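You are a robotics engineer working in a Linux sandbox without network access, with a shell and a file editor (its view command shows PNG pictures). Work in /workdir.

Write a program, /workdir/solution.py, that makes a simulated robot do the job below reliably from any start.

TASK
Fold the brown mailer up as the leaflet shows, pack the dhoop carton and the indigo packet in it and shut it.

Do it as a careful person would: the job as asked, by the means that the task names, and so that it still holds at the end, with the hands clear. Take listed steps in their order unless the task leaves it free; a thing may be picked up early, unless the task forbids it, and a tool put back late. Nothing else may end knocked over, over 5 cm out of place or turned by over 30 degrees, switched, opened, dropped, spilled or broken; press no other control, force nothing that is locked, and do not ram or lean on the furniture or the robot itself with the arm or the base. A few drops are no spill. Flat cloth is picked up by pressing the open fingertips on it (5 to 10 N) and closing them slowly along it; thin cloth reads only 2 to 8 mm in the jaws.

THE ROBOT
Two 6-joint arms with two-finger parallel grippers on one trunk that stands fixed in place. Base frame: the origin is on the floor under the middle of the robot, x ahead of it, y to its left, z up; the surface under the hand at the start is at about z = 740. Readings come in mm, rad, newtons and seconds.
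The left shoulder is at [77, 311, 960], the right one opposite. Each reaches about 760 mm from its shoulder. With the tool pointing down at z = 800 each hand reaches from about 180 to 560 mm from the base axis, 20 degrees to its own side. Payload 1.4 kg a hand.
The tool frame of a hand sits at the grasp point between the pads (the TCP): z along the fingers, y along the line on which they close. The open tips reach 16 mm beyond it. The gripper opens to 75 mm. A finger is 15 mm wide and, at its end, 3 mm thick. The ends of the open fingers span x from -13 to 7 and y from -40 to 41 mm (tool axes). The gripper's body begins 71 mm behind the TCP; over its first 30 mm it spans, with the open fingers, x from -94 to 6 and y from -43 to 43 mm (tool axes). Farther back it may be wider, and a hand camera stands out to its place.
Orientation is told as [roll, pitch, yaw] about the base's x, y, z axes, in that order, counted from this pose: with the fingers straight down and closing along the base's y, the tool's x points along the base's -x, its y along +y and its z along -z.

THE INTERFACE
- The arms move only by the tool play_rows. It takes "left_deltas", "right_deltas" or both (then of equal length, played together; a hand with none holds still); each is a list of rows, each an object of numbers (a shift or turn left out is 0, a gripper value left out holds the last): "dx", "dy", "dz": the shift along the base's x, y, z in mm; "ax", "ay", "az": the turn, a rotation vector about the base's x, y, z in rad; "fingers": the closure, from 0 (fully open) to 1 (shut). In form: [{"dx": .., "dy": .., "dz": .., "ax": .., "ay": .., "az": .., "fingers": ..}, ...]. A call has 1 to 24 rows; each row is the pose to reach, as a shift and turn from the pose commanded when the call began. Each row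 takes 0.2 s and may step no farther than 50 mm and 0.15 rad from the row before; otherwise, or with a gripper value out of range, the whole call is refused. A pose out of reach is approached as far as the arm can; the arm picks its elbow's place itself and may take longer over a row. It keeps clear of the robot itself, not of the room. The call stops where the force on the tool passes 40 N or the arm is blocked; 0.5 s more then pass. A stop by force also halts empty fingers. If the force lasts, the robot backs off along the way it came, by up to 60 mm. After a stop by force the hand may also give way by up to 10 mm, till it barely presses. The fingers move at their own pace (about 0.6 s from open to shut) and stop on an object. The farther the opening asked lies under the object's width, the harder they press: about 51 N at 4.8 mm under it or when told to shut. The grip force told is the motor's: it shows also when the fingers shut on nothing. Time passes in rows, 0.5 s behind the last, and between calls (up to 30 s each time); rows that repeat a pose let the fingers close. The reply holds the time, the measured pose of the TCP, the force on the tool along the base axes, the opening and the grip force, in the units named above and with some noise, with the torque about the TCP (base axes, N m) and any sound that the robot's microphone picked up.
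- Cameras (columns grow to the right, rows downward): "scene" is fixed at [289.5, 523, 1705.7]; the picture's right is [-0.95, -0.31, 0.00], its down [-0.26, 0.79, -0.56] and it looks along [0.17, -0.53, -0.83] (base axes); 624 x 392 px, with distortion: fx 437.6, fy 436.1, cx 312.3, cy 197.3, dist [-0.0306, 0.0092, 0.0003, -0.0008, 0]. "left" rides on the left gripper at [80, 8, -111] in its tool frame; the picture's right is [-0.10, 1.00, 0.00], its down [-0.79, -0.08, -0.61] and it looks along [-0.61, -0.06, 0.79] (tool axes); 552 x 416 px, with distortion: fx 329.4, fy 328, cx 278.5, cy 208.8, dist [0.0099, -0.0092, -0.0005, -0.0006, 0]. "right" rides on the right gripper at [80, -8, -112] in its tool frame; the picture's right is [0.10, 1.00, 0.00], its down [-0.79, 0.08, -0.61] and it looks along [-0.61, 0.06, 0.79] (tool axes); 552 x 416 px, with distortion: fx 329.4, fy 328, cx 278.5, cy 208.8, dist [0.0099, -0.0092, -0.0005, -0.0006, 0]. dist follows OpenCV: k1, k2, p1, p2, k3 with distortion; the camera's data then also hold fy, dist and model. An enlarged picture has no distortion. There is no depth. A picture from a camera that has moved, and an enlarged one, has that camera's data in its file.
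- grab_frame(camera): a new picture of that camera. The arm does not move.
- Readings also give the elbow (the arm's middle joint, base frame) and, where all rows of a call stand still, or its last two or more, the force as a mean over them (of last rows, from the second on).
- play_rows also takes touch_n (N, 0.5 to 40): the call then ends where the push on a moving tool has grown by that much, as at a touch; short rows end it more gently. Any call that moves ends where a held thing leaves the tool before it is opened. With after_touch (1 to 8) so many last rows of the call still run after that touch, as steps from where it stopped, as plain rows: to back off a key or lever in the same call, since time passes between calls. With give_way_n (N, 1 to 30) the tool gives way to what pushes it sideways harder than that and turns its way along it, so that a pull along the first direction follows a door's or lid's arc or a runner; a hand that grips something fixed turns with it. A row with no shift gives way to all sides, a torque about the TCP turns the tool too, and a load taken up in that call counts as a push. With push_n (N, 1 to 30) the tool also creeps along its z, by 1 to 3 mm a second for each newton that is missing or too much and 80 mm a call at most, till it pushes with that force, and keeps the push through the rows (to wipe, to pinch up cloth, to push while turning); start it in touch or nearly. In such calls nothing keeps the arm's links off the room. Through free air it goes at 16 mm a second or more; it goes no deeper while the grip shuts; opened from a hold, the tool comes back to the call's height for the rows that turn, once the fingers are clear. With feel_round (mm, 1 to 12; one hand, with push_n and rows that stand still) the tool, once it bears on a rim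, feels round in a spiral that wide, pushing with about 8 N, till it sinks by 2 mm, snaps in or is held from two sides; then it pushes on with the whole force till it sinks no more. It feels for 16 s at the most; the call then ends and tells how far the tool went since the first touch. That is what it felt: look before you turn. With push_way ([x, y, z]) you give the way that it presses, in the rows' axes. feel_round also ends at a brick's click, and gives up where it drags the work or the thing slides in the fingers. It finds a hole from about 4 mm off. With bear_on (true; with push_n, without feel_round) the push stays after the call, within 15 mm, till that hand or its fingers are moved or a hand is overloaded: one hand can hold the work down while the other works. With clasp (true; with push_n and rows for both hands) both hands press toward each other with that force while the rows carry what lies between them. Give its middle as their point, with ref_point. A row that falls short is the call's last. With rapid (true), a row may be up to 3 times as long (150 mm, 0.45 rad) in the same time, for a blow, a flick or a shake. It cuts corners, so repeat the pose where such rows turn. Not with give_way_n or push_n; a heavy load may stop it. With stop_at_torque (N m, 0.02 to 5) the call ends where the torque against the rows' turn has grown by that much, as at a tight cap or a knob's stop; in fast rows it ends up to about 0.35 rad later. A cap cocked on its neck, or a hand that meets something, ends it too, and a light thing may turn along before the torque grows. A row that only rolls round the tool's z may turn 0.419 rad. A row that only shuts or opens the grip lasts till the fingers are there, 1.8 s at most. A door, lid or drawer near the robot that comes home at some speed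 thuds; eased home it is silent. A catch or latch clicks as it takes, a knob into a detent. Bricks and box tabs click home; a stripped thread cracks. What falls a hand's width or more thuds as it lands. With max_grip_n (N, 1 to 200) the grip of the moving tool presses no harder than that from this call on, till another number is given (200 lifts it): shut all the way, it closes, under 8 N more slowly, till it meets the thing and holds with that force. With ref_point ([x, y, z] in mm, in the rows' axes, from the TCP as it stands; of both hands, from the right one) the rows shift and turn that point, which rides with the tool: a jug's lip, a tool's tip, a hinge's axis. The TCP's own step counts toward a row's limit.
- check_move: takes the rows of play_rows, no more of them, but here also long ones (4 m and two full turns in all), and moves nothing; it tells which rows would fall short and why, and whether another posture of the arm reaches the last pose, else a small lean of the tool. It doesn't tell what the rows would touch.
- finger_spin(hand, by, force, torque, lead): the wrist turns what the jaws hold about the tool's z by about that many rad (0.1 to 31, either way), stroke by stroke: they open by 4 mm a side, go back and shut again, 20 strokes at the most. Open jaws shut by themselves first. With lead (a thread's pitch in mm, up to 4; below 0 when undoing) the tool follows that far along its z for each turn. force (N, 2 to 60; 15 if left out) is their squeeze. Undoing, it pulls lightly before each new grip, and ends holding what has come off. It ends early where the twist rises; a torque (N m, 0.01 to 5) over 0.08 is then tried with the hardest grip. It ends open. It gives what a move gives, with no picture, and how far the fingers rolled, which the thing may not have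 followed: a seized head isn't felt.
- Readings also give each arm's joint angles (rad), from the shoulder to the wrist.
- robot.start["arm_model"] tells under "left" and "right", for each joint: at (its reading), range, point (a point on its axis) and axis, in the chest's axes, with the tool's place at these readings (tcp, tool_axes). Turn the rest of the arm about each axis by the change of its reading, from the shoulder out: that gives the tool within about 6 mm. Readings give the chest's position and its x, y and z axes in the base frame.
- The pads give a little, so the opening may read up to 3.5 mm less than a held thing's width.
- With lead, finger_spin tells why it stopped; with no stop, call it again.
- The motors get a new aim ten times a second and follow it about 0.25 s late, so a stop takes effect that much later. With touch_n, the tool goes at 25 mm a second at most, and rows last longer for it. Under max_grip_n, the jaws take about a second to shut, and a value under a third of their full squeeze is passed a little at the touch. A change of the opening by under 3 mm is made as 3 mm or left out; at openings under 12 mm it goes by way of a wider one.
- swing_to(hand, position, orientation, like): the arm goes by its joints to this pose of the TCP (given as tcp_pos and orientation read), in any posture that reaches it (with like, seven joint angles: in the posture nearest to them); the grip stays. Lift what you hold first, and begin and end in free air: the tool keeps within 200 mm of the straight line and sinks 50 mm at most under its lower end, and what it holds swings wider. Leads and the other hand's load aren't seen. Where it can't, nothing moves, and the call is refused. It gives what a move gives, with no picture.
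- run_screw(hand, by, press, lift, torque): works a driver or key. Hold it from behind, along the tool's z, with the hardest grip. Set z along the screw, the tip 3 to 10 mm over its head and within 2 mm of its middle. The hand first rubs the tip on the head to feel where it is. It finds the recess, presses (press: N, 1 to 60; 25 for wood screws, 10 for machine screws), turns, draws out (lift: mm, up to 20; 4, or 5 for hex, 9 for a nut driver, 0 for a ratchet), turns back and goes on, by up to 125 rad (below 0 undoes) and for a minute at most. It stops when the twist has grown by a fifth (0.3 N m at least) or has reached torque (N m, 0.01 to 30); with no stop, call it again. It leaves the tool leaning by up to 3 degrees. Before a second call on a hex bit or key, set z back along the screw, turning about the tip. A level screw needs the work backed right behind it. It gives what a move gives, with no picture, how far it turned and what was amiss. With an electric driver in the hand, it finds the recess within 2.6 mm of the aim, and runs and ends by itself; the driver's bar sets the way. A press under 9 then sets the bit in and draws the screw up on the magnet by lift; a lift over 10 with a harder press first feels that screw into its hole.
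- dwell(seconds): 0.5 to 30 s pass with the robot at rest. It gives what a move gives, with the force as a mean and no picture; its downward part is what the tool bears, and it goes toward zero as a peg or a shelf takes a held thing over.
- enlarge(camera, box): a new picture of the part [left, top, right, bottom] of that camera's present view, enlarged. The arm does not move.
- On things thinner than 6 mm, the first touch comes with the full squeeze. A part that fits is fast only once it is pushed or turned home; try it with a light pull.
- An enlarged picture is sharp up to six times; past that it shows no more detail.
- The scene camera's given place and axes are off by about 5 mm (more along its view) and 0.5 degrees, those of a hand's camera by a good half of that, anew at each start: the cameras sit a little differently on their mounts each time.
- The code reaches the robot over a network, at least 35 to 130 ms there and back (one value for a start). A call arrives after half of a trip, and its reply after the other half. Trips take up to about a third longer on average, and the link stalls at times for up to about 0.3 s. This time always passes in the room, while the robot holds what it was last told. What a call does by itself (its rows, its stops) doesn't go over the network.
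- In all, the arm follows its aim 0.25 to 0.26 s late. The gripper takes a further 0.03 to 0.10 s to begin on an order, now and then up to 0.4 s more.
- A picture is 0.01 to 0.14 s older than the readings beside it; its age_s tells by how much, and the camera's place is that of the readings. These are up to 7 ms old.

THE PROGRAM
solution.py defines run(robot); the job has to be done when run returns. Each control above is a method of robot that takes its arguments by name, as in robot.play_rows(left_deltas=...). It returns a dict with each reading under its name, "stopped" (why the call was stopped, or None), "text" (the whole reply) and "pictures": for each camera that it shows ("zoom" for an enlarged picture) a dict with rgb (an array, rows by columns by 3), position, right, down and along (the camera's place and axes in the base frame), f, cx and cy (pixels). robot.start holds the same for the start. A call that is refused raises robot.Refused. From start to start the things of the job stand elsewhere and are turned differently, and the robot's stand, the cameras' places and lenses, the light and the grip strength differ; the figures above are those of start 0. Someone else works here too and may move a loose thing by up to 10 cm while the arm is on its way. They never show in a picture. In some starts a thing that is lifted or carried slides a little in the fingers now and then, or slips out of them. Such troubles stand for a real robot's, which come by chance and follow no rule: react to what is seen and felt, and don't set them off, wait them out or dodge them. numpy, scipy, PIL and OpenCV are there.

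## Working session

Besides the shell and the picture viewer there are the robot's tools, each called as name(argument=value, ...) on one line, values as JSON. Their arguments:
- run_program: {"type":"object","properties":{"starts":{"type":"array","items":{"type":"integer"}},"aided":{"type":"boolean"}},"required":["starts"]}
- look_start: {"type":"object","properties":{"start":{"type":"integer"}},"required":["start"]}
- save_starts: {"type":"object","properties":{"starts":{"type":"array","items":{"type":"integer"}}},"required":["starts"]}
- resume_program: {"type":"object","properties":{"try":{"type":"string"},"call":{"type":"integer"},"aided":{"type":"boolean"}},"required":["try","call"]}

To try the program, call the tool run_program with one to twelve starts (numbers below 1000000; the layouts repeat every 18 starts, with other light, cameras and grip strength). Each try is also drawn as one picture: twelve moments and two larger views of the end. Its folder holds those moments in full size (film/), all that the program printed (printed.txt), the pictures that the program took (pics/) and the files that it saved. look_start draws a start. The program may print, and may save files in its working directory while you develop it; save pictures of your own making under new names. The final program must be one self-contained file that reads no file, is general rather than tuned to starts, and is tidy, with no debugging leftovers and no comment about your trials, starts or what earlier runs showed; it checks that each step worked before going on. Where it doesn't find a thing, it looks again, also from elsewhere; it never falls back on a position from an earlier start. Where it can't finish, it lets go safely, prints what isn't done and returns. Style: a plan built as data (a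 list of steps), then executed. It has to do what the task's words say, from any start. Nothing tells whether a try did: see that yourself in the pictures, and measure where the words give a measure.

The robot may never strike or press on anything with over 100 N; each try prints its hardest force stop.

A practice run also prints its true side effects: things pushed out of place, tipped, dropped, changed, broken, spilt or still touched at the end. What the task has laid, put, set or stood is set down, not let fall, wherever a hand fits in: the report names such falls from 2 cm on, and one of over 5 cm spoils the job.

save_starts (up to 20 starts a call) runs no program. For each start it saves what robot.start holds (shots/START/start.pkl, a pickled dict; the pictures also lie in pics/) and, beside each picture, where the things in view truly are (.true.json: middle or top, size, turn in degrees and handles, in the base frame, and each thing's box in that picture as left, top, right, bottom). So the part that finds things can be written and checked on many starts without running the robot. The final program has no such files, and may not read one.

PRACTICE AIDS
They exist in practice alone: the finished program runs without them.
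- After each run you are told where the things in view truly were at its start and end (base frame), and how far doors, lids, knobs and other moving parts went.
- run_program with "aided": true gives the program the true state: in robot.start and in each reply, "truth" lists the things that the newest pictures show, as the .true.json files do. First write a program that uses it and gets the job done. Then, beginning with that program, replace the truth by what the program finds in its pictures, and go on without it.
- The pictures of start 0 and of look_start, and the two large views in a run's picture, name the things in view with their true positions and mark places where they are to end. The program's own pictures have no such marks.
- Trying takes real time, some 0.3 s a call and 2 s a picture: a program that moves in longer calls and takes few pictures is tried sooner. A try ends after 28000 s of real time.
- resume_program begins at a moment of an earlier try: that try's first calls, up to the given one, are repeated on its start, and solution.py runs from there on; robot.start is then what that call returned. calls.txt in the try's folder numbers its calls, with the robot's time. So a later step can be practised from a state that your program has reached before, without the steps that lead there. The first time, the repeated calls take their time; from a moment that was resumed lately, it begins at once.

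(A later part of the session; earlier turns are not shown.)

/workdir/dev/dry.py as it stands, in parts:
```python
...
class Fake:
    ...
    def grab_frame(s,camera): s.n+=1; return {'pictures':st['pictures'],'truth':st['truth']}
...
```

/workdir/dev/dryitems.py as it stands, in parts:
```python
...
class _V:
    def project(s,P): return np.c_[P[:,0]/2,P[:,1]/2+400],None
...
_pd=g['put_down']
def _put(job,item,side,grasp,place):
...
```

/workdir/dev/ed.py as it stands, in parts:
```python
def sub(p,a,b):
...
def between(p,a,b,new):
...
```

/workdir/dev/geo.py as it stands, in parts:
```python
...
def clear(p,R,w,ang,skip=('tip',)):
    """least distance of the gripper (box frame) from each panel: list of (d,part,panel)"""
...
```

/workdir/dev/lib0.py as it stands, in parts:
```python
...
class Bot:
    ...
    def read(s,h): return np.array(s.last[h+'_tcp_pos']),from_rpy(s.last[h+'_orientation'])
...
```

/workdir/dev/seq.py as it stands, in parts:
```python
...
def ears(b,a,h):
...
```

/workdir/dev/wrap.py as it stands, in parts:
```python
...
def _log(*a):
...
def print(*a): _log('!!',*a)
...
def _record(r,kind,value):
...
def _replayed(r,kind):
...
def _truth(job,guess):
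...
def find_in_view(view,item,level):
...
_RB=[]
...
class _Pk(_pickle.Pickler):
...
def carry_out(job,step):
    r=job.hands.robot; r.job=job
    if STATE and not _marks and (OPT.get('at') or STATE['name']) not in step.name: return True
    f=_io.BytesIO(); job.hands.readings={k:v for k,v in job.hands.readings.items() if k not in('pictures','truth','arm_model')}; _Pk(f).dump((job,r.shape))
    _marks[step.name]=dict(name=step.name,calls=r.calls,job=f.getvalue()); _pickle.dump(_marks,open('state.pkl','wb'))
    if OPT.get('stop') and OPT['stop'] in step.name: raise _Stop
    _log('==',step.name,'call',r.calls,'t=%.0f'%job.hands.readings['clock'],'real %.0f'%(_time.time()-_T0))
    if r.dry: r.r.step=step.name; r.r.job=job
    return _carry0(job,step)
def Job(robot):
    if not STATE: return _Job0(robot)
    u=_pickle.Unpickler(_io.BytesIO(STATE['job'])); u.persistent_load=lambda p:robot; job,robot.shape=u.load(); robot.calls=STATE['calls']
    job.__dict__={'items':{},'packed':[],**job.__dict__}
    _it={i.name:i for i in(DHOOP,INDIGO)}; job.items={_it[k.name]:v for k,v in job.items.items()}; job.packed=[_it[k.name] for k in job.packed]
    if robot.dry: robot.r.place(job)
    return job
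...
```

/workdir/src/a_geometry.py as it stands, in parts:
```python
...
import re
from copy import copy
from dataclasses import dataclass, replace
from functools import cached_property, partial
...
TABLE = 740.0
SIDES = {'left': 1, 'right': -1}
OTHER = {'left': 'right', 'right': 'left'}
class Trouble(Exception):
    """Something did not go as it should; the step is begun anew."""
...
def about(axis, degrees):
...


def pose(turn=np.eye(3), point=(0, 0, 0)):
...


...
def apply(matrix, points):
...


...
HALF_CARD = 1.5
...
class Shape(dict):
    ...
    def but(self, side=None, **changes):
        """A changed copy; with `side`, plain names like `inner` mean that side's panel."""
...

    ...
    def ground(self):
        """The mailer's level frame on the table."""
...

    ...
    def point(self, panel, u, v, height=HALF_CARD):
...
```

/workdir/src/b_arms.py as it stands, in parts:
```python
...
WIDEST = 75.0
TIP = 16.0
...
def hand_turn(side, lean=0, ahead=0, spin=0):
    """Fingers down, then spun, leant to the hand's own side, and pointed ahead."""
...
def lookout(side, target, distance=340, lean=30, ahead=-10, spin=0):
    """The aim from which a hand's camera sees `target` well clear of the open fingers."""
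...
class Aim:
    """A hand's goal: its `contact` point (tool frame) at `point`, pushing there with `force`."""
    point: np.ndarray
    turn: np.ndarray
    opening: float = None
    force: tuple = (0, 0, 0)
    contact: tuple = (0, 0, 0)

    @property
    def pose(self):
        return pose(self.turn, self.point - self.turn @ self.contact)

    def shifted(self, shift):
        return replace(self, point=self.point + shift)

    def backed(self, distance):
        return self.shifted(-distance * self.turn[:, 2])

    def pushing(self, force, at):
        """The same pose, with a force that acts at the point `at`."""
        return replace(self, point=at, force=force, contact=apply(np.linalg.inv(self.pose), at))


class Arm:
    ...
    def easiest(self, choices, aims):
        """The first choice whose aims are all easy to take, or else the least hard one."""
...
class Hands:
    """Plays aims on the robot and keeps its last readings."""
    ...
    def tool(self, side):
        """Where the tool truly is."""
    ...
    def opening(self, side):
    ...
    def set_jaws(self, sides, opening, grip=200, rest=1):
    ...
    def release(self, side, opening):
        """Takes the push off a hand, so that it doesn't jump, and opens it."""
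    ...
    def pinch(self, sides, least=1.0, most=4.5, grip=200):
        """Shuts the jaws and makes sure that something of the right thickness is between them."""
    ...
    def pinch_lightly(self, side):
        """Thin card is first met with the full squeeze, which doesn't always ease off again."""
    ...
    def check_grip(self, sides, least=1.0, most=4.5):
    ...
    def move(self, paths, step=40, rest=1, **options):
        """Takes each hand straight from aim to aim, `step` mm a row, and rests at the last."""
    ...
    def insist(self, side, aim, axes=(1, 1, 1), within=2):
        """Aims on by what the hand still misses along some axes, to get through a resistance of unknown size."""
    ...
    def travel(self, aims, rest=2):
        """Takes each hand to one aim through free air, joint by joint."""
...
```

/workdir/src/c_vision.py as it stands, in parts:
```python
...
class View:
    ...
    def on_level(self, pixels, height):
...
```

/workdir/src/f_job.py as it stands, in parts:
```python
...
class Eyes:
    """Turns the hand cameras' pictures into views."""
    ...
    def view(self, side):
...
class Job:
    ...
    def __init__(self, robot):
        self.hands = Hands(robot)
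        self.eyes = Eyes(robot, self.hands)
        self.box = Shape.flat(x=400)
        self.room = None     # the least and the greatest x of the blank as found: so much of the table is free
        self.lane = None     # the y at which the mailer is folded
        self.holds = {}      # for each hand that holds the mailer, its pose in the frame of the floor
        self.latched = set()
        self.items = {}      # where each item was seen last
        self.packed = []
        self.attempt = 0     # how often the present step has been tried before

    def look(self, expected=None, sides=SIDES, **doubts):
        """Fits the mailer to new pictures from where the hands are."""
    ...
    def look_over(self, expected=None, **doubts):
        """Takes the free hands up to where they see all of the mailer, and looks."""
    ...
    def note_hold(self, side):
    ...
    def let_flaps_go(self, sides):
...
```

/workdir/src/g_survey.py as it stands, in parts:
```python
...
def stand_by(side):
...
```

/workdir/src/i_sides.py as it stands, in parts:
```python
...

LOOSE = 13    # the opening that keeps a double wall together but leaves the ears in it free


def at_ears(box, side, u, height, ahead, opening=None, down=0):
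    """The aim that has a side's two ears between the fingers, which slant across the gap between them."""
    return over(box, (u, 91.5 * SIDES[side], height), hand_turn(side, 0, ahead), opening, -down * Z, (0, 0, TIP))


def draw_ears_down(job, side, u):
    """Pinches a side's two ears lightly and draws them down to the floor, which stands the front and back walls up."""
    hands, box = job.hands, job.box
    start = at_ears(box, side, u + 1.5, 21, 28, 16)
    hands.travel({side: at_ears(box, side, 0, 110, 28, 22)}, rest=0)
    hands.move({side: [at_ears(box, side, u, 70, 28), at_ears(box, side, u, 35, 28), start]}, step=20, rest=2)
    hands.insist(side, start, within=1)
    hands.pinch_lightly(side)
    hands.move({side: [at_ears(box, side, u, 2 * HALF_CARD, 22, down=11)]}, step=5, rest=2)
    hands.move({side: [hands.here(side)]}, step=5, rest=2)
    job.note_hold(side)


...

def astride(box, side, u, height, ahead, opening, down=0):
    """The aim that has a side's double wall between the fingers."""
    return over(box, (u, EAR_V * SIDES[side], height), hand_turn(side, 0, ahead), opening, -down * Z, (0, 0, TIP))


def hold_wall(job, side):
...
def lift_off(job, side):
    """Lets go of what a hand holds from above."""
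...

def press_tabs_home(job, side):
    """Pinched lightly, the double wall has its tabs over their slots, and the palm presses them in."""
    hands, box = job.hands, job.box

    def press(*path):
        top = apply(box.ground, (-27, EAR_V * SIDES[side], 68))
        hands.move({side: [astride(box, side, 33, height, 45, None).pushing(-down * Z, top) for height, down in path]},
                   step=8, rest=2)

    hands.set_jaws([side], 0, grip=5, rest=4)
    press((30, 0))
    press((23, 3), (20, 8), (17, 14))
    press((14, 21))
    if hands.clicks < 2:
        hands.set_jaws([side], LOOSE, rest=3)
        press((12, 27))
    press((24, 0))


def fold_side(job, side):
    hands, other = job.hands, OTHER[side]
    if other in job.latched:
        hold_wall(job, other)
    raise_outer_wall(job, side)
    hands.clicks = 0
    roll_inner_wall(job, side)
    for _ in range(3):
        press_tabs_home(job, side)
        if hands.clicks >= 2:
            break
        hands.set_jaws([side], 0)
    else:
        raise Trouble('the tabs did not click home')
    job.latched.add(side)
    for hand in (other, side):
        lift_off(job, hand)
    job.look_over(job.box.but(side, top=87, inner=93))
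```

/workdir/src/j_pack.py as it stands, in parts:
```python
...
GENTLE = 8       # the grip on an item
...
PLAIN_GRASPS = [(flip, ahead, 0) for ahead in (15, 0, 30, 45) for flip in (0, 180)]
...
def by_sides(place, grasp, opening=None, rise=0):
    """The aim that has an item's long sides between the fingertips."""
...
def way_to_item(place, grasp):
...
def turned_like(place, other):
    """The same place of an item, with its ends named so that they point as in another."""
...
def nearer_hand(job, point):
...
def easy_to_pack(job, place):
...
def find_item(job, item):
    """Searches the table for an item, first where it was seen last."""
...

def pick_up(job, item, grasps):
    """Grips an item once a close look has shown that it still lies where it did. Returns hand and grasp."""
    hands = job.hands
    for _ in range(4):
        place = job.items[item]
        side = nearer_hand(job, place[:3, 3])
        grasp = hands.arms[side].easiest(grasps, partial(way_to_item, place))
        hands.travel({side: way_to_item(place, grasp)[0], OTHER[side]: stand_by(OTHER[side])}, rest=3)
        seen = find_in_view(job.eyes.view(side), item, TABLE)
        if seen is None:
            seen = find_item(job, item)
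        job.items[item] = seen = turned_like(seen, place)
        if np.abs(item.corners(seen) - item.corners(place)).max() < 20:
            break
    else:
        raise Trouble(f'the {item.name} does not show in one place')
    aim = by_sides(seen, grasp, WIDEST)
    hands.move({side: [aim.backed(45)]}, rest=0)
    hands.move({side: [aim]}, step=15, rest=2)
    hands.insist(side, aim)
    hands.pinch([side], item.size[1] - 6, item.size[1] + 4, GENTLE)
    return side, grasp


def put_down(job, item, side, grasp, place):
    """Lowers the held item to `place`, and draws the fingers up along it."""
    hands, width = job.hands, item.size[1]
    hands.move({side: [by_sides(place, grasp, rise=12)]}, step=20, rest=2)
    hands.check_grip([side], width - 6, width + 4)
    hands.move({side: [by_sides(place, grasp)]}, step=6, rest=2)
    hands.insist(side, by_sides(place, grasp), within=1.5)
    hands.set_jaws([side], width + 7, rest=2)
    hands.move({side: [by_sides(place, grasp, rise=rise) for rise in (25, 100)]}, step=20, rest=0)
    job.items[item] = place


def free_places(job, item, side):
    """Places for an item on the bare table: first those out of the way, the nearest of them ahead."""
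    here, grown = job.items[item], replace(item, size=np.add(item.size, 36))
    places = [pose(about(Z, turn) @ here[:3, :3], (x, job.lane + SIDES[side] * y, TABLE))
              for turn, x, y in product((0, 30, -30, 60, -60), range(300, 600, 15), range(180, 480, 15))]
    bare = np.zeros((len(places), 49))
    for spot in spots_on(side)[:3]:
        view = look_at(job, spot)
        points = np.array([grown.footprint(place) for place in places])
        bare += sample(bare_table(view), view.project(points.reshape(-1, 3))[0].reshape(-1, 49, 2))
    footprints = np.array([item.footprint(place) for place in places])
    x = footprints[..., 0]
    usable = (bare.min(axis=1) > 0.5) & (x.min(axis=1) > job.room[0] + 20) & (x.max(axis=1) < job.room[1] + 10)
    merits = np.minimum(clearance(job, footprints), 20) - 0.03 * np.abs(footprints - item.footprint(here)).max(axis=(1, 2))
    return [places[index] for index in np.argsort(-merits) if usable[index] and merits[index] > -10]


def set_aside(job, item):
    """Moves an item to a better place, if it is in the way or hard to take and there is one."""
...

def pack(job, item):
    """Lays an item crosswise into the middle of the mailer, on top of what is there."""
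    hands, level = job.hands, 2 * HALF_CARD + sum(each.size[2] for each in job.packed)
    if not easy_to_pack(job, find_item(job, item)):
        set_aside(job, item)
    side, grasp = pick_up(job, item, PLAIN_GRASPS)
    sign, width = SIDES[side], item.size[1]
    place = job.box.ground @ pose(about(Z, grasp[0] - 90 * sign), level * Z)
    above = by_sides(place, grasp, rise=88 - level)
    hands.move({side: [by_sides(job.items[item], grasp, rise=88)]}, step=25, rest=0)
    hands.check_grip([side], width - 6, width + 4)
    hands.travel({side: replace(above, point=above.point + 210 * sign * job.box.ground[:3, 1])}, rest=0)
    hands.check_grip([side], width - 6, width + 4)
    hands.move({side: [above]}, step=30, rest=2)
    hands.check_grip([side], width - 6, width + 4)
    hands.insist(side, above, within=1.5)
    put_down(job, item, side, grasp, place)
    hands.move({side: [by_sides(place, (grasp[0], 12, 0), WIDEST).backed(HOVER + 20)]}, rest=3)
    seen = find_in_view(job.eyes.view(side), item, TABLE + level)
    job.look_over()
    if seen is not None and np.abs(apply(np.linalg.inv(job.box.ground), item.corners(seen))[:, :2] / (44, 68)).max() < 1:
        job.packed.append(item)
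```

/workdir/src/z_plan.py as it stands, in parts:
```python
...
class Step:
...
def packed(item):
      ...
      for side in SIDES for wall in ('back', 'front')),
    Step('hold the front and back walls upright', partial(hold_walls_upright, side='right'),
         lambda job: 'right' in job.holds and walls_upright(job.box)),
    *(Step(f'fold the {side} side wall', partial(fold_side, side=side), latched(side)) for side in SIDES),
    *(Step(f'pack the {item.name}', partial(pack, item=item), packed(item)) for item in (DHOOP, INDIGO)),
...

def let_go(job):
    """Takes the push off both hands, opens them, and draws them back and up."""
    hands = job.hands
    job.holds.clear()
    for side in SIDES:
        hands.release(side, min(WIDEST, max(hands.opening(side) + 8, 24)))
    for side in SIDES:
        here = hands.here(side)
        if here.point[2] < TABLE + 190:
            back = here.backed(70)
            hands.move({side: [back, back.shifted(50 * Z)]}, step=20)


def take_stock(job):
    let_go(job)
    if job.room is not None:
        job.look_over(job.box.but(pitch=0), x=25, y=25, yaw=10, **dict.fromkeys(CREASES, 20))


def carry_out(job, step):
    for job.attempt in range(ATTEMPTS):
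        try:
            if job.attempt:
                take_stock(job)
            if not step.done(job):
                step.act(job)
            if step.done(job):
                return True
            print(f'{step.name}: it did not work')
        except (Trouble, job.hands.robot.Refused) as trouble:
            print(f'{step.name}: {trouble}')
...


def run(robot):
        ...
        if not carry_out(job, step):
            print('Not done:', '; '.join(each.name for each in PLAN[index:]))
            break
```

```bash
cd /workdir; cat dev/ed.py
python3 - <<'E'
import re
p='/workdir/src/i_sides.py'; s=open(p).read()
a=s.index('def draw_ears_down'); b=s.index('def astride')
s=s[:a]+'''def draw_ears_down(job, side, u, stroke):
    """Pinches a side's two ears lightly and draws them down till the fingertips stand on the floor."""
    hands, box = job.hands, job.box
    hands.travel({side: at_ears(box, side, 0, 110, 22)}, rest=0)
    hands.move({side: [at_ears(box, side, u, 70), at_ears(box, side, u, 18)]}, step=20, rest=0)
    hands.move({side: [at_ears(box, side, u, 5, 14, down=4)]}, step=5, rest=2)
    floor = apply(hands.tool(side), TIP * Z)[2] - TABLE
    start = at_ears(box, side, u, floor + stroke)
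    hands.move({side: [start.shifted(5 * Z), start]}, step=5, rest=2)
    hands.insist(side, start, within=1)
    hands.pinch_lightly(side)
    hands.move({side: [at_ears(box, side, u + 2, floor, down=9)]}, step=4, rest=3)
    job.note_hold(side)


def hold_walls_upright(job, side):
    """Leaning out, the front and back walls lift their ears into the way of a side wall's top;
    leaning in, they jam its inner wall. So one hand keeps them just short of upright, by two of their ears.
    The slanting fingers have the back ear by their tips; the nearer they are, the more they take the front ear."""
    hands, u, extra = job.hands, 6, 0
    job.let_flaps_go(SIDES)
    for _ in range(5):
        job.look_over()
        resting = job.box
        draw_ears_down(job, side, u, np.clip(UPRIGHT - resting['back'] + extra, 3, 17))
        job.look(resting.but(front=UPRIGHT, back=UPRIGHT), front=5, back=5)
        if walls_upright(job.box):
            return hands.pinch([side])
        front, back = job.box['front'] - UPRIGHT, job.box['back'] - UPRIGHT
        u += np.clip((front - back) / 2, -2, 2)
        if job.box['back'] > resting['back'] + 3:
            extra -= np.clip((front + 3 * back) / 4, -3, 3)
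        lift_off(job, side)


def walls_upright(box):
    return all(abs(box[wall] - UPRIGHT) < 2.2 for wall in ('front', 'back'))


'''+s[b:]
s=s.replace('''def at_ears(box, side, u, height, ahead, opening=None, down=0):''','''def at_ears(box, side, u, height, opening=None, down=0):''')
s=s.replace('''hand_turn(side, 0, ahead), opening, -down * Z, (0, 0, TIP))


def draw_ears''','''hand_turn(side, 0, 27), opening, -down * Z, (0, 0, TIP))


def draw_ears''')
s=s.replace('''LOOSE = 13    # the opening that keeps a double wall together but leaves the ears in it free
''','''LOOSE = 13    # the opening that keeps a double wall together but leaves the ears in it free
UPRIGHT = 87.4
''')
open(p,'w').write(s)
E
cat > dev/x5.py <<'E'
def _fb(job):
    job.hands.robot.grab_frame(camera='scene'); s=_truth(job,job.box)[0]; h=job.hands
    return '%.0f,%.1f F%.1f B%.1f g%.0f f%.0f'%(*apply(np.linalg.inv(s.ground)@h.tool('right'),(0,0,TIP))[[0,2]],s['front'],s['back'],h.readings['right_grip_force'],h.readings['right_ft_force'][2])
_pl=Hands.pinch_lightly; _out=[]
def _pl2(s,side): _pl(s,side); _out.append(_fb(s.robot.job))
Hands.pinch_lightly=_pl2
def hold_walls_upright(job,side):
    job.let_flaps_go(SIDES)
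    for u,H in ((6,8),(6,8),(4,8),(4,8),(8,8),(8,8),(6,7),(6,9),(2,8),(6,8)):
        job.look_over(); r=job.box; _out[:]=['rest est %.1f %.1f'%(r['front'],r['back'])]
        draw_ears_down(job,side,u,H); _out.append(_fb(job))
        job.look(r.but(front=UPRIGHT, back=UPRIGHT), front=5, back=5); _out.append('est %.1f %.1f'%(job.box['front'],job.box['back']))
        _log((u,H),' | '.join(_out)); lift_off(job,side)
    raise _Stop
PLAN=[replace(s,act=partial(hold_walls_upright,side='right')) if 'upright' in s.name else s for s in PLAN]
E
./b "runs/062_start5:left side" at=upright +dev/x5.py; for d in runs/062*; do echo $d $(python3 -c "
import pickle;print([(k[:14],m['calls']) for k,m in pickle.load(open('$d/state.pkl','rb')).items()][-3:])"); done
```

```text
def sub(p,a,b):
    s=open(p).read(); assert a in s,(p,a); open(p,'w').write(s.replace(a,b))
def between(p,a,b,new):
    s=open(p).read(); i=s.index(a); j=s.index(b,i+1) if b else len(s); open(p,'w').write(s[:i]+new+s[j:])
resume runs/062_start5 181 fold the left side wall
runs/062_start0 [('fold the left ', 198), ('fold the right', 248), ('pack the dhoop', 294)]
runs/062_start11 [('see that the d', 38), ('see that the i', 62), ('raise the side', 64)]
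runs/062_start16 [('see that the d', 38), ('see that the i', 63), ('raise the side', 85)]
runs/062_start3 [('find the blank', 0), ('see that the d', 40)]
runs/062_start5 [('fold in the ri', 151), ('fold in the ri', 170), ('fold the left ', 181)]
runs/062_start9 [('find the blank', 0), ('see that the d', 38)]
```

resume_program(try="runs/062_start5", call=181, aided=true)

```text
start 5: the program ran to its end; ended at 684 s after 183 calls; force stops 0; side effects: none; picture: runs/080_start5/film.png
truly, at the start (base frame, mm): brown mailer middle [393.0, 37.0, 741.0], turned -84.0 degrees; dhoop carton middle [391.0, 367.0, 749.0], turned 173.0 degrees; brown mailer inside top [397.0, 37.0, 743.0], turned -84.0 degrees; indigo packet middle [427.0, -303.0, 751.0], turned -109.0 degrees; brown mailer left wall top middle [376.0, 198.0, 741.0], turned to 0.0 degrees (shut 90.0, open 0.0); brown mailer left inner wall middle [373.0, 233.0, 741.0], turned to 0.0 degrees (shut 90.0, open 0.0); brown mailer left outer wall middle [380.0, 162.0, 741.0], turned to -0.0 degrees (shut 90.0, open 0.0); brown mailer left front ear middle [294.0, 142.0, 741.0], turned to -0.0 degrees (shut 90.0, open 0.0); brown mailer right front ear middle [317.0, -86.0, 741.0], turned to -0.0 degrees (shut 90.0, open 0.0); brown mailer left back ear middle [468.0, 160.0, 741.0], turned to 0.0 degrees (shut 90.0, open 0.0); brown mailer front wall middle [304.0, 28.0, 741.0], turned to 0.0 degrees (shut 90.0, open 0.0); brown mailer right outer wall middle [406.0, -88.0, 741.0], turned to -0.0 degrees (shut 90.0, open 0.0); brown mailer right wall top middle [409.0, -124.0, 741.0], turned to 0.0 degrees (shut 90.0, open 0.0); brown mailer right inner wall middle [413.0, -159.0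, 741.0], turned to 0.0 degrees (shut 90.0, open 0.0); brown mailer back wall middle [481.0, 46.0, 741.0], turned to -0.0 degrees (shut 90.0, open 0.0); brown mailer left lid wing middle [558.0, 161.0, 741.0], turned to 0.0 degrees (shut 90.0, open 0.0)
truly, at the end (base frame, mm): brown mailer middle [389.0, 8.0, 742.0], turned -89.0 degrees; dhoop carton middle [391.0, 367.0, 749.0], turned 173.0 degrees; brown mailer inside top [393.0, 8.0, 743.0], turned -89.0 degrees; brown mailer right front ear middle [354.0, -84.0, 775.0], turned to 86.8 degrees (shut 90.0, open 0.0); brown mailer right back ear middle [427.0, -83.0, 777.0], turned to 86.6 degrees (shut 90.0, open 0.0); brown mailer right lid wing middle [500.0, -97.0, 842.0], turned to -0.3 degrees (shut 90.0, open 0.0); brown mailer right outer wall middle [390.0, -118.0, 742.0], turned to 0.0 degrees (shut 90.0, open 0.0); brown mailer right wall top middle [390.0, -154.0, 742.0], turned to 1.1 degrees (shut 90.0, open 0.0); brown mailer front wall middle [328.0, 7.0, 773.0], turned to 83.2 degrees (shut 90.0, open 0.0); brown mailer right inner wall middle [390.0, -183.0, 761.0], turned to 35.1 degrees (shut 90.0, open 0.0); brown mailer back wall middle [451.0, 9.0, 774.0], turned to 79.4 degrees (shut 90.0, open 0.0); brown mailer lid middle [498.0, 9.0, 842.0], turned to -38.0 degrees (shut 90.0, open 0.0); brown mailer left front ear middle [352.0, 99.0, 775.0], turned to 86.2 degrees (shut 90.0, open 0.0); brown mailer left lid wing middle [498.0, 115.0, 841.0], turned to -1.4 degrees (shut 90.0, open 0.0); brown mailer left back ear middle [425.0, 100.0, 777.0], turned to 86.4 degrees (shut 90.0, open 0.0); brown mailer tuck flap middle [561.0, 10.0, 897.0], turned to -0.0 degrees (shut 90.0, open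 0.0)
truly, parts that move: brown mailer left wall top turns from 90 (shut) to 0 (open) degrees: 0 at the start, 0 to 3.6 on the way, 1.1 at the end; brown mailer left inner wall turns from 90 (shut) to 0 (open) degrees: 0 at the start, 0 to 61.5 on the way, 35.5 at the end; brown mailer left outer wall turns from 90 (shut) to 0 (open) degrees: -0 at the start, -0 to 0.8 on the way, -0 at the end; brown mailer left front ear turns from 90 (shut) to 0 (open) degrees: -0 at the start, -0 to 86.4 on the way, 86.2 at the end; brown mailer right front ear turns from 90 (shut) to 0 (open) degrees: -0 at the start, -0 to 89.1 on the way, 86.8 at the end; brown mailer left back ear turns from 90 (shut) to 0 (open) degrees: 0 at the start, 0 to 86.6 on the way, 86.4 at the end; brown mailer front wall turns from 90 (shut) to 0 (open) degrees: 0 at the start, 0 to 90.8 on the way, 83.2 at the end; brown mailer right outer wall turns from 90 (shut) to 0 (open) degrees: -0 at the start, -0 to 0.8 on the way, 0 at the end
```

```bash
cd /workdir; grep -E "^\(|CRASH|!!|>>" runs/080*/log.txt | cut -c1-200; tail -1 runs/080*/log.txt
```

```text
(6, 8) rest est 82.3 78.9 | 7,13.3 F83.1 B78.8 g7 f-0 | 5,3.7 F89.9 B86.9 g5 f9 | est 90.6 87.0
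(6, 8) rest est 85.2 79.5 | 7,12.3 F83.1 B79.3 g9 f2 | 4,3.8 F88.3 B86.9 g7 f11 | est 86.8 87.0
(4, 8) rest est 85.2 79.5 | 5,12.5 F83.0 B79.0 g6 f0 | 4,3.8 F90.4 B84.7 g7 f9 | est 90.8 84.7
(4, 8) rest est 85.1 79.4 | 4,11.2 F83.1 B79.2 g7 f0 | 3,3.9 F89.2 B82.9 g5 f9 | est 88.9 82.8
(8, 8) rest est 85.0 79.4 | 10,12.8 F83.1 B79.2 g6 f-0 | 8,3.7 F87.6 B87.1 g8 f11 | est 86.4 87.0
(8, 8) rest est 85.1 79.4 | 9,11.7 F83.1 B79.3 g6 f1 | 6,3.9 F88.3 B86.0 g7 f10 | est 88.9 83.4
(6, 7) rest est 84.7 79.3 | 6,10.3 F83.1 B79.2 g7 f-0 | 5,3.8 F88.4 B84.3 g7 f9 | est 89.0 84.3
(6, 9) rest est 85.2 80.0 | 8,14.6 F83.0 B78.9 g6 f1 | 6,3.9 F89.7 B88.5 g7 f9 | est 90.7 88.5
(2, 8) rest est 85.4 79.3 | 2,12.1 F83.1 B79.1 g7 f1 | 3,3.8 F90.8 B81.6 g5 f10 | est 91.4 80.7
(6, 8) rest est 85.2 79.3 | 5,11.4 F83.1 B79.2 g7 f0 | 4,3.7 F88.9 B85.1 g7 f10 | est 89.3 83.9
end real 392
```

```bash
cd /workdir; cat src/e_items.py; cat dev/it.py; cat dev/core.py; cat dev/mont.py
```

```text
# ---------------------------------------------------------------------------------------------------
# Seeing the things to be packed
# ---------------------------------------------------------------------------------------------------

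@dataclass(frozen=True)
class Item:
    name: str
    size: tuple
    side: str          # where to look for it first
    colours: tuple     # of its wrapper, strong and bleached: the least saturation, and the range of hues

    def corners(self, place):
        length, width, height = self.size
        return apply(place, corners((-length / 2, length / 2), (-width / 2, width / 2), (0, height)))

    def footprint(self, place):
        return apply(place, corners(*(np.linspace(-span / 2, span / 2, 7) for span in self.size[:2]), (0,)))


DHOOP = Item('dhoop carton', (95, 45, 18), 'left', ((0.52, (5, 27)), (0.35, (5, 25)), (0.16, (2, 24))))
INDIGO = Item('indigo packet', (70, 50, 22), 'right', ((0.28, (205, 260)), (0.15, (212, 260))))
COMPASS = np.array([(cos(angle), sin(angle)) for angle in range(0, 360, 10)])


def lying(x, y, yaw, level=TABLE):
    return pose(about(Z, yaw), (x, y, level))


def bare_table(view):
    """Where the view shows the plain grey of the table."""
    _, saturation, value = np.moveaxis(cv2.cvtColor(cv2.blur(view.rgb, (3, 3)), cv2.COLOR_RGB2HSV), 2, 0)
    grey = (saturation < 0.2) & (view.hidden == 0)
    return (grey & (value > 0.4 * np.median(value[grey]))).astype(np.float32)


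def wrapper_outlines(view, item):
    """Patches of an item's colour. Glare may bleach it, and a label may cut it in two."""
    hue, saturation, value = np.moveaxis(cv2.cvtColor(view.rgb, cv2.COLOR_RGB2HSV), 2, 0)
    for least, (first_hue, last_hue) in item.colours:
        mask = (hue > first_hue) & (hue < last_hue) & (saturation > least) & (value > 20) & (view.hidden == 0)
        mask = cv2.morphologyEx(mask.astype(np.uint8), cv2.MORPH_OPEN, np.ones((3, 3)))
        pieces = [piece[:, 0] for piece in cv2.findContours(mask, cv2.RETR_EXTERNAL, cv2.CHAIN_APPROX_NONE)[0]]
        pieces = sorted((piece for piece in pieces if len(piece) > 25), key=len, reverse=True)[:10]
        yield from map(np.vstack, combinations_with_replacement(pieces, 2))


def find_in_view(view, item, level):
    """The pose of an item that lies flat at the height `level` and shows whole in the view, or None."""
    best, least = None, 1.6
    for pixels in wrapper_outlines(view, item):
        spots = view.on_level(pixels, level + item.size[2] / 2)[:, :2]
        (x, y), sides, angle = cv2.minAreaRect(spots.astype(np.float32))
        if not (0.75 < max(sides) / item.size[0] < 1.6 and 0.75 < min(sides) / item.size[1] < 1.9):
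            continue
        extents = (pixels @ COMPASS.T).max(axis=0)

        def errors(values):
            """The last value is by how many pixels blur has shrunk the coloured patch."""
            model, depth = view.project(item.corners(lying(*values[:3], level)))
            gaps = np.r_[(model @ COMPASS.T).max(axis=0) - extents - values[3], 2 * (values[3] - 2.5)]
            return gaps * depth.mean() / view.focal[0]

        for yaw in (angle, angle + 90):
            fit = least_squares(errors, (x, y, yaw, 3))
            if (error := np.sqrt(np.mean(fit.fun ** 2))) < least:
                best, least = lying(*fit.x[:3], level), error
    return best


exec(open('/workdir/dev/core.py').read())
def picture(run,call):
    grabs=[int(l.split()[0]) for l in open(run+'/calls.txt') if 'grab_frame' in l]
    files=sorted(f for f in glob.glob(run+'/pics/*.png') if not os.path.basename(f).startswith('000'))
    f=files[grabs.index(call)-len(grabs)]; p=json.load(open(f[:-3]+'json')); p['rgb']=cv2.imread(f)[...,::-1].copy(); return p
def load_view(run,v): return View(picture(run,v[0]),v[2],v[3])
def load_item(f):
    d=pickle.load(open(f,'rb')); d['v']=load_view(os.path.dirname(f),d['view']); d['it']=DHOOP if 'dh' in d['item'] else INDIGO; return d
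import glob,sys,os,pickle,json,time
for _f in sorted(glob.glob('/workdir/src/[a-z]_*.py')): exec(compile(open(_f).read(),_f,'exec'))
np.set_printoptions(suppress=True,linewidth=200,precision=2)
def overlay(view,shape,gain=1.2):
    im=np.clip(view.rgb[...,::-1]*gain,0,255).astype('u1').copy(); im[view.hidden>0]=im[view.hidden>0]*.6+(60,0,0)
    e=Edges(view,shape,4); w,s=e.match(shape,.8)
    for p,ok in zip(e.pixels,(s>0)&(abs(w)<2)): cv2.circle(im,tuple((p*16).round().astype(int)),16,(0,255,0) if ok else (0,0,255),-1,cv2.LINE_AA,4)
    return im
def sheet(ims,cols=3,scale=1,path='/tmp/a.png'):
    ims=list(ims)+[ims[0]*0]*(-len(ims)%cols); W=np.vstack([np.hstack(ims[i:i+cols]) for i in range(0,len(ims),cols)])
    cv2.imwrite(path,cv2.resize(W,None,fx=scale,fy=scale,interpolation=cv2.INTER_AREA))
import sys,cv2,numpy as np,os
# usage: mont.py cols scale files...
c=int(sys.argv[1]); s=float(sys.argv[2]); F=sys.argv[3:]
I=[cv2.imread(f) for f in F]
w=max(i.shape[1] for i in I); h=max(i.shape[0] for i in I)
W=np.zeros((h*((len(I)+c-1)//c),w*c,3),'u1')
for k,i in enumerate(I):
    cv2.putText(i,os.path.basename(F[k])[:-4],(4,16),0,0.55,(0,255,255),1)
    W[(k//c)*h:(k//c)*h+i.shape[0],(k%c)*w:(k%c)*w+i.shape[1]]=i
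cv2.imwrite('/tmp/a.png',cv2.resize(W,None,fx=s,fy=s,interpolation=cv2.INTER_AREA if s<1 else cv2.INTER_CUBIC))
```

```bash
cd /workdir
python3 - <<'E'
exec(open('/workdir/dev/ed.py').read())
p='/workdir/src/i_sides.py'
sub(p,"hands, u, extra = job.hands, 6, 0","hands, u, extra = job.hands, 7.5, 0")
sub(p,"np.clip(UPRIGHT - resting['back'] + extra, 3, 17)","np.clip(1.05 * (UPRIGHT - resting['back']) + extra, 3, 17)")
sub(p,"""        lift_off(job, side)


def walls_upright(box):
    return all(abs(box[wall] - UPRIGHT) < 2.2 for wall in ('front', 'back'))
""","""        lift_off(job, side)
    raise Trouble('the front and back walls do not stand upright')
""")
sub(p,"""        if walls_upright(job.box):
            return hands.pinch([side])
        front, back = job.box['front'] - UPRIGHT, job.box['back'] - UPRIGHT
""","""        front, back = job.box['front'] - UPRIGHT, job.box['back'] - UPRIGHT
        if max(abs(front), abs(back)) < leeway:
            return hands.pinch([side])
""")
sub(p,"""    for _ in range(5):
        job.look_over()
        resting""","""    for leeway in (1.9, 2.1, 2.3, 2.6, 3):
        job.look_over()
        resting""")
sub(p,"""        hold_wall(job, other)
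    raise_outer_wall""","""        hold_wall(job, other)
    else:
        hold_walls_upright(job, other)
    raise_outer_wall""")
sub(p,"""        press_tabs_home(job, side)
        if hands.clicks >= 2:
            break
        hands.set_jaws([side], 0)
    else:
        raise Trouble('the tabs did not click home')
""","""        if hands.clicks < 2:
            press_tabs_home(job, side)
        if hands.clicks < 2:
            hands.set_jaws([side], 0)
    if hands.clicks < 2:
        raise Trouble('the tabs did not click home')
""")
p='/workdir/src/z_plan.py'
between(p,"    Step('hold the front and back walls upright'","    *(Step(f'fold the {side} side wall'","")
between(p,"def let_go","def take_stock",'''def let_go(job):
    """Sets down what is carried, takes the push off both hands, opens them, and draws them back and up."""
    hands = job.hands
    job.holds.clear()
    with suppress(*job.mishaps):
        put_back(job)
    for side in SIDES:
        with suppress(*job.mishaps):
            hands.release(side, min(WIDEST, max(hands.opening(side) + 8, 24)))
    for side in 2 * list(SIDES):
        here = hands.here(side)
        if here.point[2] < TABLE + 165:
            with suppress(*job.mishaps):
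                hands.move({side: [here.backed(70), here.backed(70).shifted(100 * Z)]}, step=20)


''')
sub(p,"except (Trouble, job.hands.robot.Refused) as trouble:","except job.mishaps as trouble:")
sub(p,"""            print('Not done:'""","""            let_go(job)
            print('Not done:'""")
sub('/workdir/src/a_geometry.py',"from copy import copy\n","from contextlib import suppress\nfrom copy import copy\n")
p='/workdir/src/f_job.py'
sub(p,"""        self.packed = []
""","""        self.load = None     # the item that is being carried, with the hand and the grasp
        self.packed = []
""")
sub(p,"""        self.eyes = Eyes(robot, self.hands)
""","""        self.eyes = Eyes(robot, self.hands)
        self.mishaps = Trouble, robot.Refused
""")
p='/workdir/src/e_items.py'
between(p,"def wrapper_outlines","def find_in_view",'''def coloured(view, least, hues):
    hue, saturation, value = np.moveaxis(cv2.cvtColor(view.rgb, cv2.COLOR_RGB2HSV), 2, 0)
    mask = (hue > hues[0]) & (hue < hues[1]) & (saturation > least) & (value > 20) & (view.hidden == 0)
    return cv2.morphologyEx(mask.astype(np.uint8), cv2.MORPH_OPEN, np.ones((3, 3)))


def wrapper_outlines(view, item):
    """Patches of an item's colour. Glare may bleach it, and a label may cut it in two."""
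    for colour in item.colours:
        patches = cv2.findContours(coloured(view, *colour), cv2.RETR_EXTERNAL, cv2.CHAIN_APPROX_NONE)[0]
        patches = sorted((patch[:, 0] for patch in patches if len(patch) > 25), key=len, reverse=True)[:10]
        yield from map(np.vstack, combinations_with_replacement(patches, 2))


def share_inside(view, item, box):
    """How much of an item's wrapper shows through the mailer's open top, as a share of its upper face."""
    rows, columns = np.nonzero(coloured(view, *item.colours[1]))
    u, v, _ = apply(np.linalg.inv(box.ground), view.on_level(np.column_stack([columns, rows]), TABLE + 65)).T
    pixel = view.project(apply(box.ground, [(0, 0, 30)]))[1][0] / view.focal[0]
    return np.sum((np.abs(u) < 50) & (np.abs(v) < 80)) * pixel ** 2 / (item.size[0] * item.size[1])


''')
p='/workdir/src/j_pack.py'
between(p,"def pick_up","def free_places",'''def pick_up(job, item, grasps):
    """Grips an item once a close look has shown that it still lies where it did. Returns hand and grasp."""
    hands = job.hands
    for _ in range(4):
        place = job.items[item]
        side = nearer_hand(job, place[:3, 3])
        grasp = hands.arms[side].easiest(grasps, partial(way_to_item, place))
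        hands.travel({side: way_to_item(place, grasp)[0], OTHER[side]: stand_by(OTHER[side])}, rest=3)
        seen = find_in_view(job.eyes.view(side), item, TABLE)
        if seen is None:
            seen = find_item(job, item)
        job.items[item] = seen = turned_like(seen, place)
        if np.abs(item.corners(seen) - item.corners(place)).max() < 20:
            break
    else:
        raise Trouble(f'the {item.name} does not show in one place')
    aim = by_sides(seen, grasp, WIDEST)
    hands.move({side: [aim.backed(45)]}, rest=0)
    hands.move({side: [aim]}, step=15, rest=2)
    hands.insist(side, aim)
    hands.pinch([side], *item.widths, GENTLE)
    job.load = item, side, grasp
    return side, grasp


def put_down(job, place):
    """Lowers the carried item to `place`, and draws the fingers up along it."""
    hands, (item, side, grasp) = job.hands, job.load
    hands.move({side: [by_sides(place, grasp, rise=12)]}, step=20, rest=2)
    hands.check_grip([side], *item.widths)
    hands.move({side: [by_sides(place, grasp)]}, step=6, rest=2)
    hands.insist(side, by_sides(place, grasp), within=1.5)
    job.load, job.items[item] = None, place
    hands.set_jaws([side], item.size[1] + 7, rest=2)
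    hands.move({side: [by_sides(place, grasp, rise=rise) for rise in (25, 100)]}, step=20, rest=0)


def put_back(job):
    """Returns an item that is still in the hand to where it was taken from."""
    if job.load and job.hands.opening(job.load[1]) > job.load[0].widths[0]:
        item, side, grasp = job.load
        here = job.hands.here(side)
        job.hands.move({side: [here.shifted((TABLE + 125 - here.point[2]) * Z)]}, step=20, rest=0)
        job.hands.travel({side: by_sides(job.items[item], grasp, rise=100)})
        put_down(job, job.items[item])
    job.load = None


''')
sub(p,"    put_down(job, item, side, grasp, place)\n    find_item","    put_down(job, place)\n    find_item")
between(p,"def pack(job","",'''def lay_in(job, item):
    """Lays an item crosswise into the middle of the mailer, on top of what is there."""
    hands, level = job.hands, 2 * HALF_CARD + sum(each.size[2] for each in job.packed)
    if not easy_to_pack(job, find_item(job, item)):
        set_aside(job, item)
    side, grasp = pick_up(job, item, PLAIN_GRASPS)
    sign, other = SIDES[side], OTHER[side]

    def place():
        return job.box.ground @ pose(about(Z, grasp[0] - 90 * sign), level * Z)

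    def above(v):
        return by_sides(place(), grasp, rise=88 - level).shifted(sign * v * job.box.ground[:3, 1])

    hands.move({side: [by_sides(job.items[item], grasp, rise=88)]}, step=25, rest=0)
    hands.check_grip([side], *item.widths)
    hands.travel({side: above(210), other: lookout(other, apply(job.box.ground, (10, 0, 30)))})
    job.look(sides=[other])
    hands.check_grip([side], *item.widths)
    hands.move({side: [above(0)], other: [stand_by(other)]}, step=30, rest=2)
    hands.check_grip([side], *item.widths)
    hands.insist(side, above(0), within=1.5)
    put_down(job, place())


def lies_inside(job, item):
    """Looks into the mailer from one place after another, till an item shows there."""
    job.look_over()
    for ahead, side in product((-10, 15), SIDES):
        job.hands.travel({side: lookout(side, apply(job.box.ground, (0, 0, 30)), 300, 15, ahead),
                          OTHER[side]: stand_by(OTHER[side])})
        if share_inside(job.eyes.view(side), item, job.box) > 0.25:
            return True
    return False


def pack(job, item):
    if not (job.attempt and lies_inside(job, item)):
        lay_in(job, item)
        if not lies_inside(job, item):
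            raise Trouble(f'the {item.name} is not in the mailer')
    job.packed.append(item)


''')
sub('/workdir/src/e_items.py',"""    def corners(self, place):""","""    @property
    def widths(self):
        \"\"\"The least and the greatest opening of jaws that hold it.\"\"\"
        return self.size[1] - 6, self.size[1] + 4

    def corners(self, place):""")
p='/workdir/dev/wrap.py'
sub(p,"job.__dict__={'items':{},'packed':[],**job.__dict__}","job.__dict__={'items':{},'packed':[],'load':None,**job.__dict__,'mishaps':(Trouble,robot.Refused)}")
sub(p,"_Pk(f).dump((job,r.shape))","mh=job.__dict__.pop('mishaps'); _Pk(f).dump((job,r.shape)); job.mishaps=mh")
sub(p,"_RB=[]\n","""_RB=[]; _share0=share_inside
def share_inside(view,item,box):
    r=_RB[0]
    if _REPLAY: return _replayed(r,'share')
    x=1 if r.dry else _share0(view,item,box); _record(r,'share',x); t=r.fresh.get(item.name); _log(' inside',r.calls,item.name[:5],'%.2f'%x,t and 'true %s y%s t%s'%(apply(np.linalg.inv(box.ground),t['centre']).round(),t.get('yaw'),t.get('tilt'))); return x
""")
E
cat dev/dry2.py
```

```text
"""dry run of solution.py (dev build) with a perfect robot: python3 dev/dry2.py 5 7 ..."""
import sys,os,json,pickle,numpy as np
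sys.path.insert(0,'/workdir/dev'); import geo
np.set_printoptions(suppress=True,linewidth=200,precision=0)
def one(n,verbose):
    st=pickle.load(open(f'/workdir/shots/{n}/start.pkl','rb')); T={}
    for c in('scene','left','right'):
        for t in json.load(open(f'/workdir/shots/{n}/pics/000_{c}.true.json'))['things']: T[t['name']]=t
    g={'__name__':'solx'}; exec(compile(open('/workdir/solution.py').read(),'solution.py','exec'),g); G=type('G',(),{k:staticmethod(v) if callable(v) and not isinstance(v,type) else v for k,v in g.items() if not k.startswith('__')})
    m=T['brown mailer']; blank=G.Shape.flat(x=m['centre'][0],y=m['centre'][1],yaw=m['yaw']+90); out={}; low=[]; ext=[-1e9]
    class Fake:
        Refused=ValueError; dry=True
        def __init__(s):
            s.start=st; s.r=dict(st,text='',stopped=None); s.A={h:G.Arm(h,st) for h in G.SIDES}; s.K={h:geo.Kin(st['arm_model'][h],geo.A(0,0,960.2)) for h in s.A}
            s.q={h:a.home for h,a in s.A.items()}; s.c={h:a.tool for h,a in s.A.items()}; s.step=''; s.job=None; s.w={h:75 for h in s.A}; s.free=False; s.n=0
        def place(s,job):
            s.r=dict(job.hands.readings,text=''); s.c=dict(job.hands.commanded); s.q={h:job.hands.joints(h) for h in s.A}; s.w={h:job.hands.opening(h) for h in s.A}
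        def note(s,k,v,info=''):
            if 'hits' in k and '-h' not in sys.argv: return
            key=(s.step,g['_where']().split('/')[-1] if verbose else '',k)
            if key not in out or v<out[key][0]: out[key]=(v,info,s.n)
        def play_rows(s,**k):
            s.n+=1; H=[h for h in s.A if h+'_deltas' in k]; base=dict(s.c); s.r=dict(s.r,text='heard: click, click' if 'side wall' in s.step else ''); job=s.job
            for i in range(len(k[H[0]+'_deltas'])):
                for h in H:
                    d=k[h+'_deltas'][i]; a=s.A[h]; P=G.nudged(base[h],np.array([d[x] for x in('dx','dy','dz','ax','ay','az')])); df=G.difference(P,s.c[h]); s.c[h]=P
                    assert np.linalg.norm(df[:3])<50 and np.linalg.norm(df[3:])<.15
                    s.q[h],e=a.inverse(P,s.q[h]); s.r[h+'_tcp_pos']=P[:3,3]; s.r[h+'_orientation']=geo.to_rpy(P[:3,:3]); s.r[h+'_joint angles']=np.insert(s.q[h],2,0)
                    if 'fingers' in d: s.w[h]=s.r[h+'_width']=75*(1-d['fingers'])
                    if e>1: s.note('IK '+h[0],-e)
                    mm=np.degrees(np.minimum(s.q[h]-a.low,a.high-s.q[h]))
                    if mm.min()<3: s.note('lim %sj%d'%(h[0],mm.argmin()+1),mm.min())
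                    C=G.apply(a.forward(s.q[h]+a.offsets),geo.cl(s.w[h])[0]); far=job.room[1] if job.room else blank.outline()[:,0].max()
                    if (v:=(far+15+.68*(C[:,2]-740)-C[:,0])[C[:,2]<1010].min(initial=99))<10: s.note('leaflet '+h[0],v)
                    if job.room: low.append((s.step,C[C[:,2]<768]))
                    if s.free and '-h' in sys.argv:
                        if (v:=C[:,2].min()-740)<28: s.note('low '+h[0],v)
                        box=job.box if job.room else blank
                        for nm,p in G.PANELS.items():
                            e_,z=geo.pdist(G.apply(np.linalg.inv(box.frame(nm)),C),p.outline)
                            if (v:=np.hypot(e_,z).min()-1.5)<9: s.note(f'{h[0]} hits {nm}',v)
                (a,ra,ga),(c,rc,gc)=[geo.spheres(s.K[h],s.q[h]) for h in s.K]; D=np.linalg.norm(a[:,None]-c[None],axis=2)-ra[:,None]-rc[None]
                if D.min()<15: i,j=np.unravel_index(D.argmin(),D.shape); s.note('arms',D.min(),f'{ga[i]}/{gc[j]}')
                for h,a,r in(('l',a,ra),('r',c,rc)):
                    d=np.stack([a[:,0]-164,np.maximum(a[:,2]-862,781-a[:,2])],1); v=(np.linalg.norm(np.maximum(d,0),axis=1)+np.minimum(d.max(1),0)-r).min()
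                    if v<8: s.note('shelf '+h,v)
            return s.r
        def dwell(s,**k): s.n+=1; return s.r
    f=Fake(); tr=G.Hands.travel
    def travel(s,*a,**k): f.free=True; tr(s,*a,**k); f.free=False
    def look(job,expected=None,*a,**k): job.box=expected or job.box
    G.Hands.travel=travel; G._Job0.look=look; G.Hands.check_grip=lambda *a,**k:None
    g['sight_blank']=lambda job,side,b:G.Sighting(side,0,0,blank,0); g['solve_calibration']=lambda arms,mounts,S:({h:np.zeros(6) for h in arms},mounts,blank,np.zeros(len(S)))
    if os.path.exists('/workdir/dev/dryitems.py'): exec(open('/workdir/dev/dryitems.py').read(),dict(locals(),np=np))
    g['print']=lambda *a:out.update({(f.step,'',' '.join(map(str,a))[:90]):(0,'',0)})
    d=f'/tmp/dry{n}'; os.makedirs(d,exist_ok=True); os.chdir(d); open('log.txt','w'); g['run'](f)
    L=open('log.txt').read(); txt=f'--- {n}: {f.n} calls '+(L[L.index('CRASH'):].split('\n')[0] if 'CRASH' in L else ''); last=None
    for (step,wh,k),(v,info,c) in out.items():
        txt+=('' if step==last else '\n  '+step+':')+f' [{wh+" "*bool(wh)}{k} {v:.0f}{" "*bool(info)}{info}]'; last=step
    pickle.dump((low,f.job.room,f.job.lane),open('low.pkl','wb'))
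    return txt
if __name__=='__main__':
    from multiprocessing import Pool
    N=[int(a) for a in sys.argv[1:] if a.isdigit()] or range(18)
    for t in Pool(2).starmap(one,[(n,'-v' in sys.argv) for n in N],1): print(t)
```

```bash
cd /workdir; cat dev/dryitems.py; ./b; OMP_NUM_THREADS=1 timeout 550 python3 dev/dry2.py 5 7 0 3 -v 2>&1 | cut -c1-420
```

```text
_pr=f.play_rows
def _p(**k):
    r=_pr(**k); j=f.job
    if j.room:
        P=np.array([j.box.point(n,*(np.array(a)+(np.array(b)-a)*t)) for n,p in G.PANELS.items() for a,b in zip(p.outline,p.outline[1:]+p.outline[:1]) for t in(0,.25,.5,.75)]); low.append(('B '+f.step,P[P[:,2]<764]))
        for it,W in TRUE.items():
            if it.name in f.step or W[2,3]>741 or 'see that' in f.step: continue
            for st_,Q in low[seen[0]:]:
                if len(Q):
                    d=np.linalg.norm(np.maximum(np.abs(G.apply(np.linalg.inv(W),Q)[:,:2])-np.array(it.size[:2])/2,0),axis=1).min()
                    if d<14: f.note(('blank' if st_[0]=='B' else 'hand')+' near '+it.name[:5],d)
        seen[0]=len(low)
    return r
seen=[0]
f.play_rows=_p
TRUE={it:G.lying(*T[it.name]['centre'][:2],T[it.name]['yaw']) for it in (G.DHOOP,G.INDIGO)}
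LEFT={0:420,6:340,10:340,11:340}.get(n,max(340,T['dhoop carton']['centre'][1]+60))
class _V:
    def project(s,P): return np.c_[P[:,0]/2,P[:,1]/2+400],None
def _bare(v):
    b=np.ones((800,500),'f4'); b[int(LEFT/2+400):]=0
    for it,P in TRUE.items(): G.cv2.fillConvexPoly(b,G.cv2.convexHull(_V().project(it.corners(P))[0].astype('i4')),0)
    return b
_pd=g['put_down']
def _put(job,item,side,grasp,place):
    out[(f.step,'',f'put {grasp} {place[:3,3].round()}')]=(0,'',0); TRUE[item]=place; _pd(job,item,side,grasp,place)
g['put_down']=_put; g['bare_table']=_bare; g['find_in_view']=lambda v,it,level:TRUE[it]; G.Eyes.view=lambda s,side:_V()
--- 5: 30 calls CRASH TypeError("_put() missing 3 required positional arguments: 'side', 'grasp', and 'place'") set_aside:1590 < carry_out:1834 < carry_out:1980 < run:1846 < run:1991
--- 7: 30 calls CRASH TypeError("_put() missing 3 required positional arguments: 'side', 'grasp', and 'place'") set_aside:1590 < carry_out:1834 < carry_out:1980 < run:1846 < run:1991
--- 0: 29 calls CRASH TypeError("_put() missing 3 required positional arguments: 'side', 'grasp', and 'place'") set_aside:1590 < carry_out:1834 < carry_out:1980 < run:1846 < run:1991
--- 3: 195 calls CRASH TypeError("_put() missing 3 required positional arguments: 'side', 'grasp', and 'place'") lay_in:1616 < pack:1632 < carry_out:1834 < carry_out:1980 < run:1846
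  fold up the front wall: [play_once lim lj4 0]
```

```bash
cd /workdir; python3 - <<'E'
exec(open('/workdir/dev/ed.py').read())
p='/workdir/dev/dryitems.py'
sub(p,"def _put(job,item,side,grasp,place):\n    ","def _put(job,place):\n    item,side,grasp=job.load; ")
sub(p,"_pd(job,item,side,grasp,place)","_pd(job,place)")
E
OMP_NUM_THREADS=1 timeout 550 python3 dev/dry2.py 5 7 0 3 -v 2>&1 | cut -c1-420
```

```text
--- 5: 270 calls 
  see that the indigo packet is out of the way: [put (180, 15, 0) [ 480. -360.  740.] 0]
  fold up the front wall: [play_once lim lj4 0]
  pack the dhoop carton: [put (180, 15, 0) [385.   0. 743.] 0]
  pack the indigo packet: [put (0, 15, 0) [385.   0. 761.] 0]
--- 7: 269 calls 
  see that the indigo packet is out of the way: [put (0, 15, 0) [ 510. -389.  740.] 0]
  fold up the front wall: [play_once lim lj4 1]
  pack the dhoop carton: [put (180, 15, 0) [385. -14. 743.] 0]
  pack the indigo packet: [put (0, 15, 0) [385. -14. 761.] 0]
--- 0: 284 calls 
  see that the dhoop carton is out of the way: [put (180, 15, 0) [360. 330. 740.] 0]
  see that the indigo packet is out of the way: [put (0, 0, 10) [ 555. -330.  740.] 0]
  fold up the front wall: [play_once lim lj4 1]
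  pack the dhoop carton: [put (180, 15, 0) [385. -16. 743.] 0]
  pack the indigo packet: [put (0, 0, 0) [385. -16. 761.] 0]
--- 3: 256 calls 
  fold up the front wall: [play_once lim lj4 0]
  pack the dhoop carton: [put (0, 15, 0) [388.   0. 743.] 0]
  pack the indigo packet: [put (180, 15, 0) [388.   0. 761.] 0]
```

```bash
cd /workdir; cat > rep <<'E'
#!/usr/bin/env python3
"""./rep [NNN] : one compact report per start"""
import sys,glob,re,os
os.chdir('/workdir'); n=sys.argv[1] if len(sys.argv)>1 else sorted(os.listdir('runs'))[-1][:3]
for d in sorted(glob.glob(f'runs/{n}*')):
    if not os.path.exists(d+'/log.txt'): continue
    L=open(d+'/log.txt').read().split('\n'); out=[]; call=''
    for l in L:
        if m:=re.search(r'(?:call|look|>>|item|inside) (\d+)',l): call=m[1]
        if l.startswith(('!!','CRASH')): out.append(f'   @{call} '+l[:170])
        elif 'thud' in l or 'truth used' in l: out.append('   '+l.strip()[:120])
    st=[l for l in L if l.startswith('==')]; lk=[l for l in L if l.startswith(' look')]
    print(d[5:],st[-1][3:] if st else '',L[-2][:20]); print('\n'.join(out[:8]),end='\n'*bool(out))
    if lk: print('   last',re.sub(r' [lr](fe|be|o)=(8[7-9]|9[01])\b','',lk[-1])[6:200])
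E
chmod +x rep; ./b "runs/062_start5:left side" moves=1 in=press_tabs
```

```text
resume runs/062_start5 181 fold the left side wall
```

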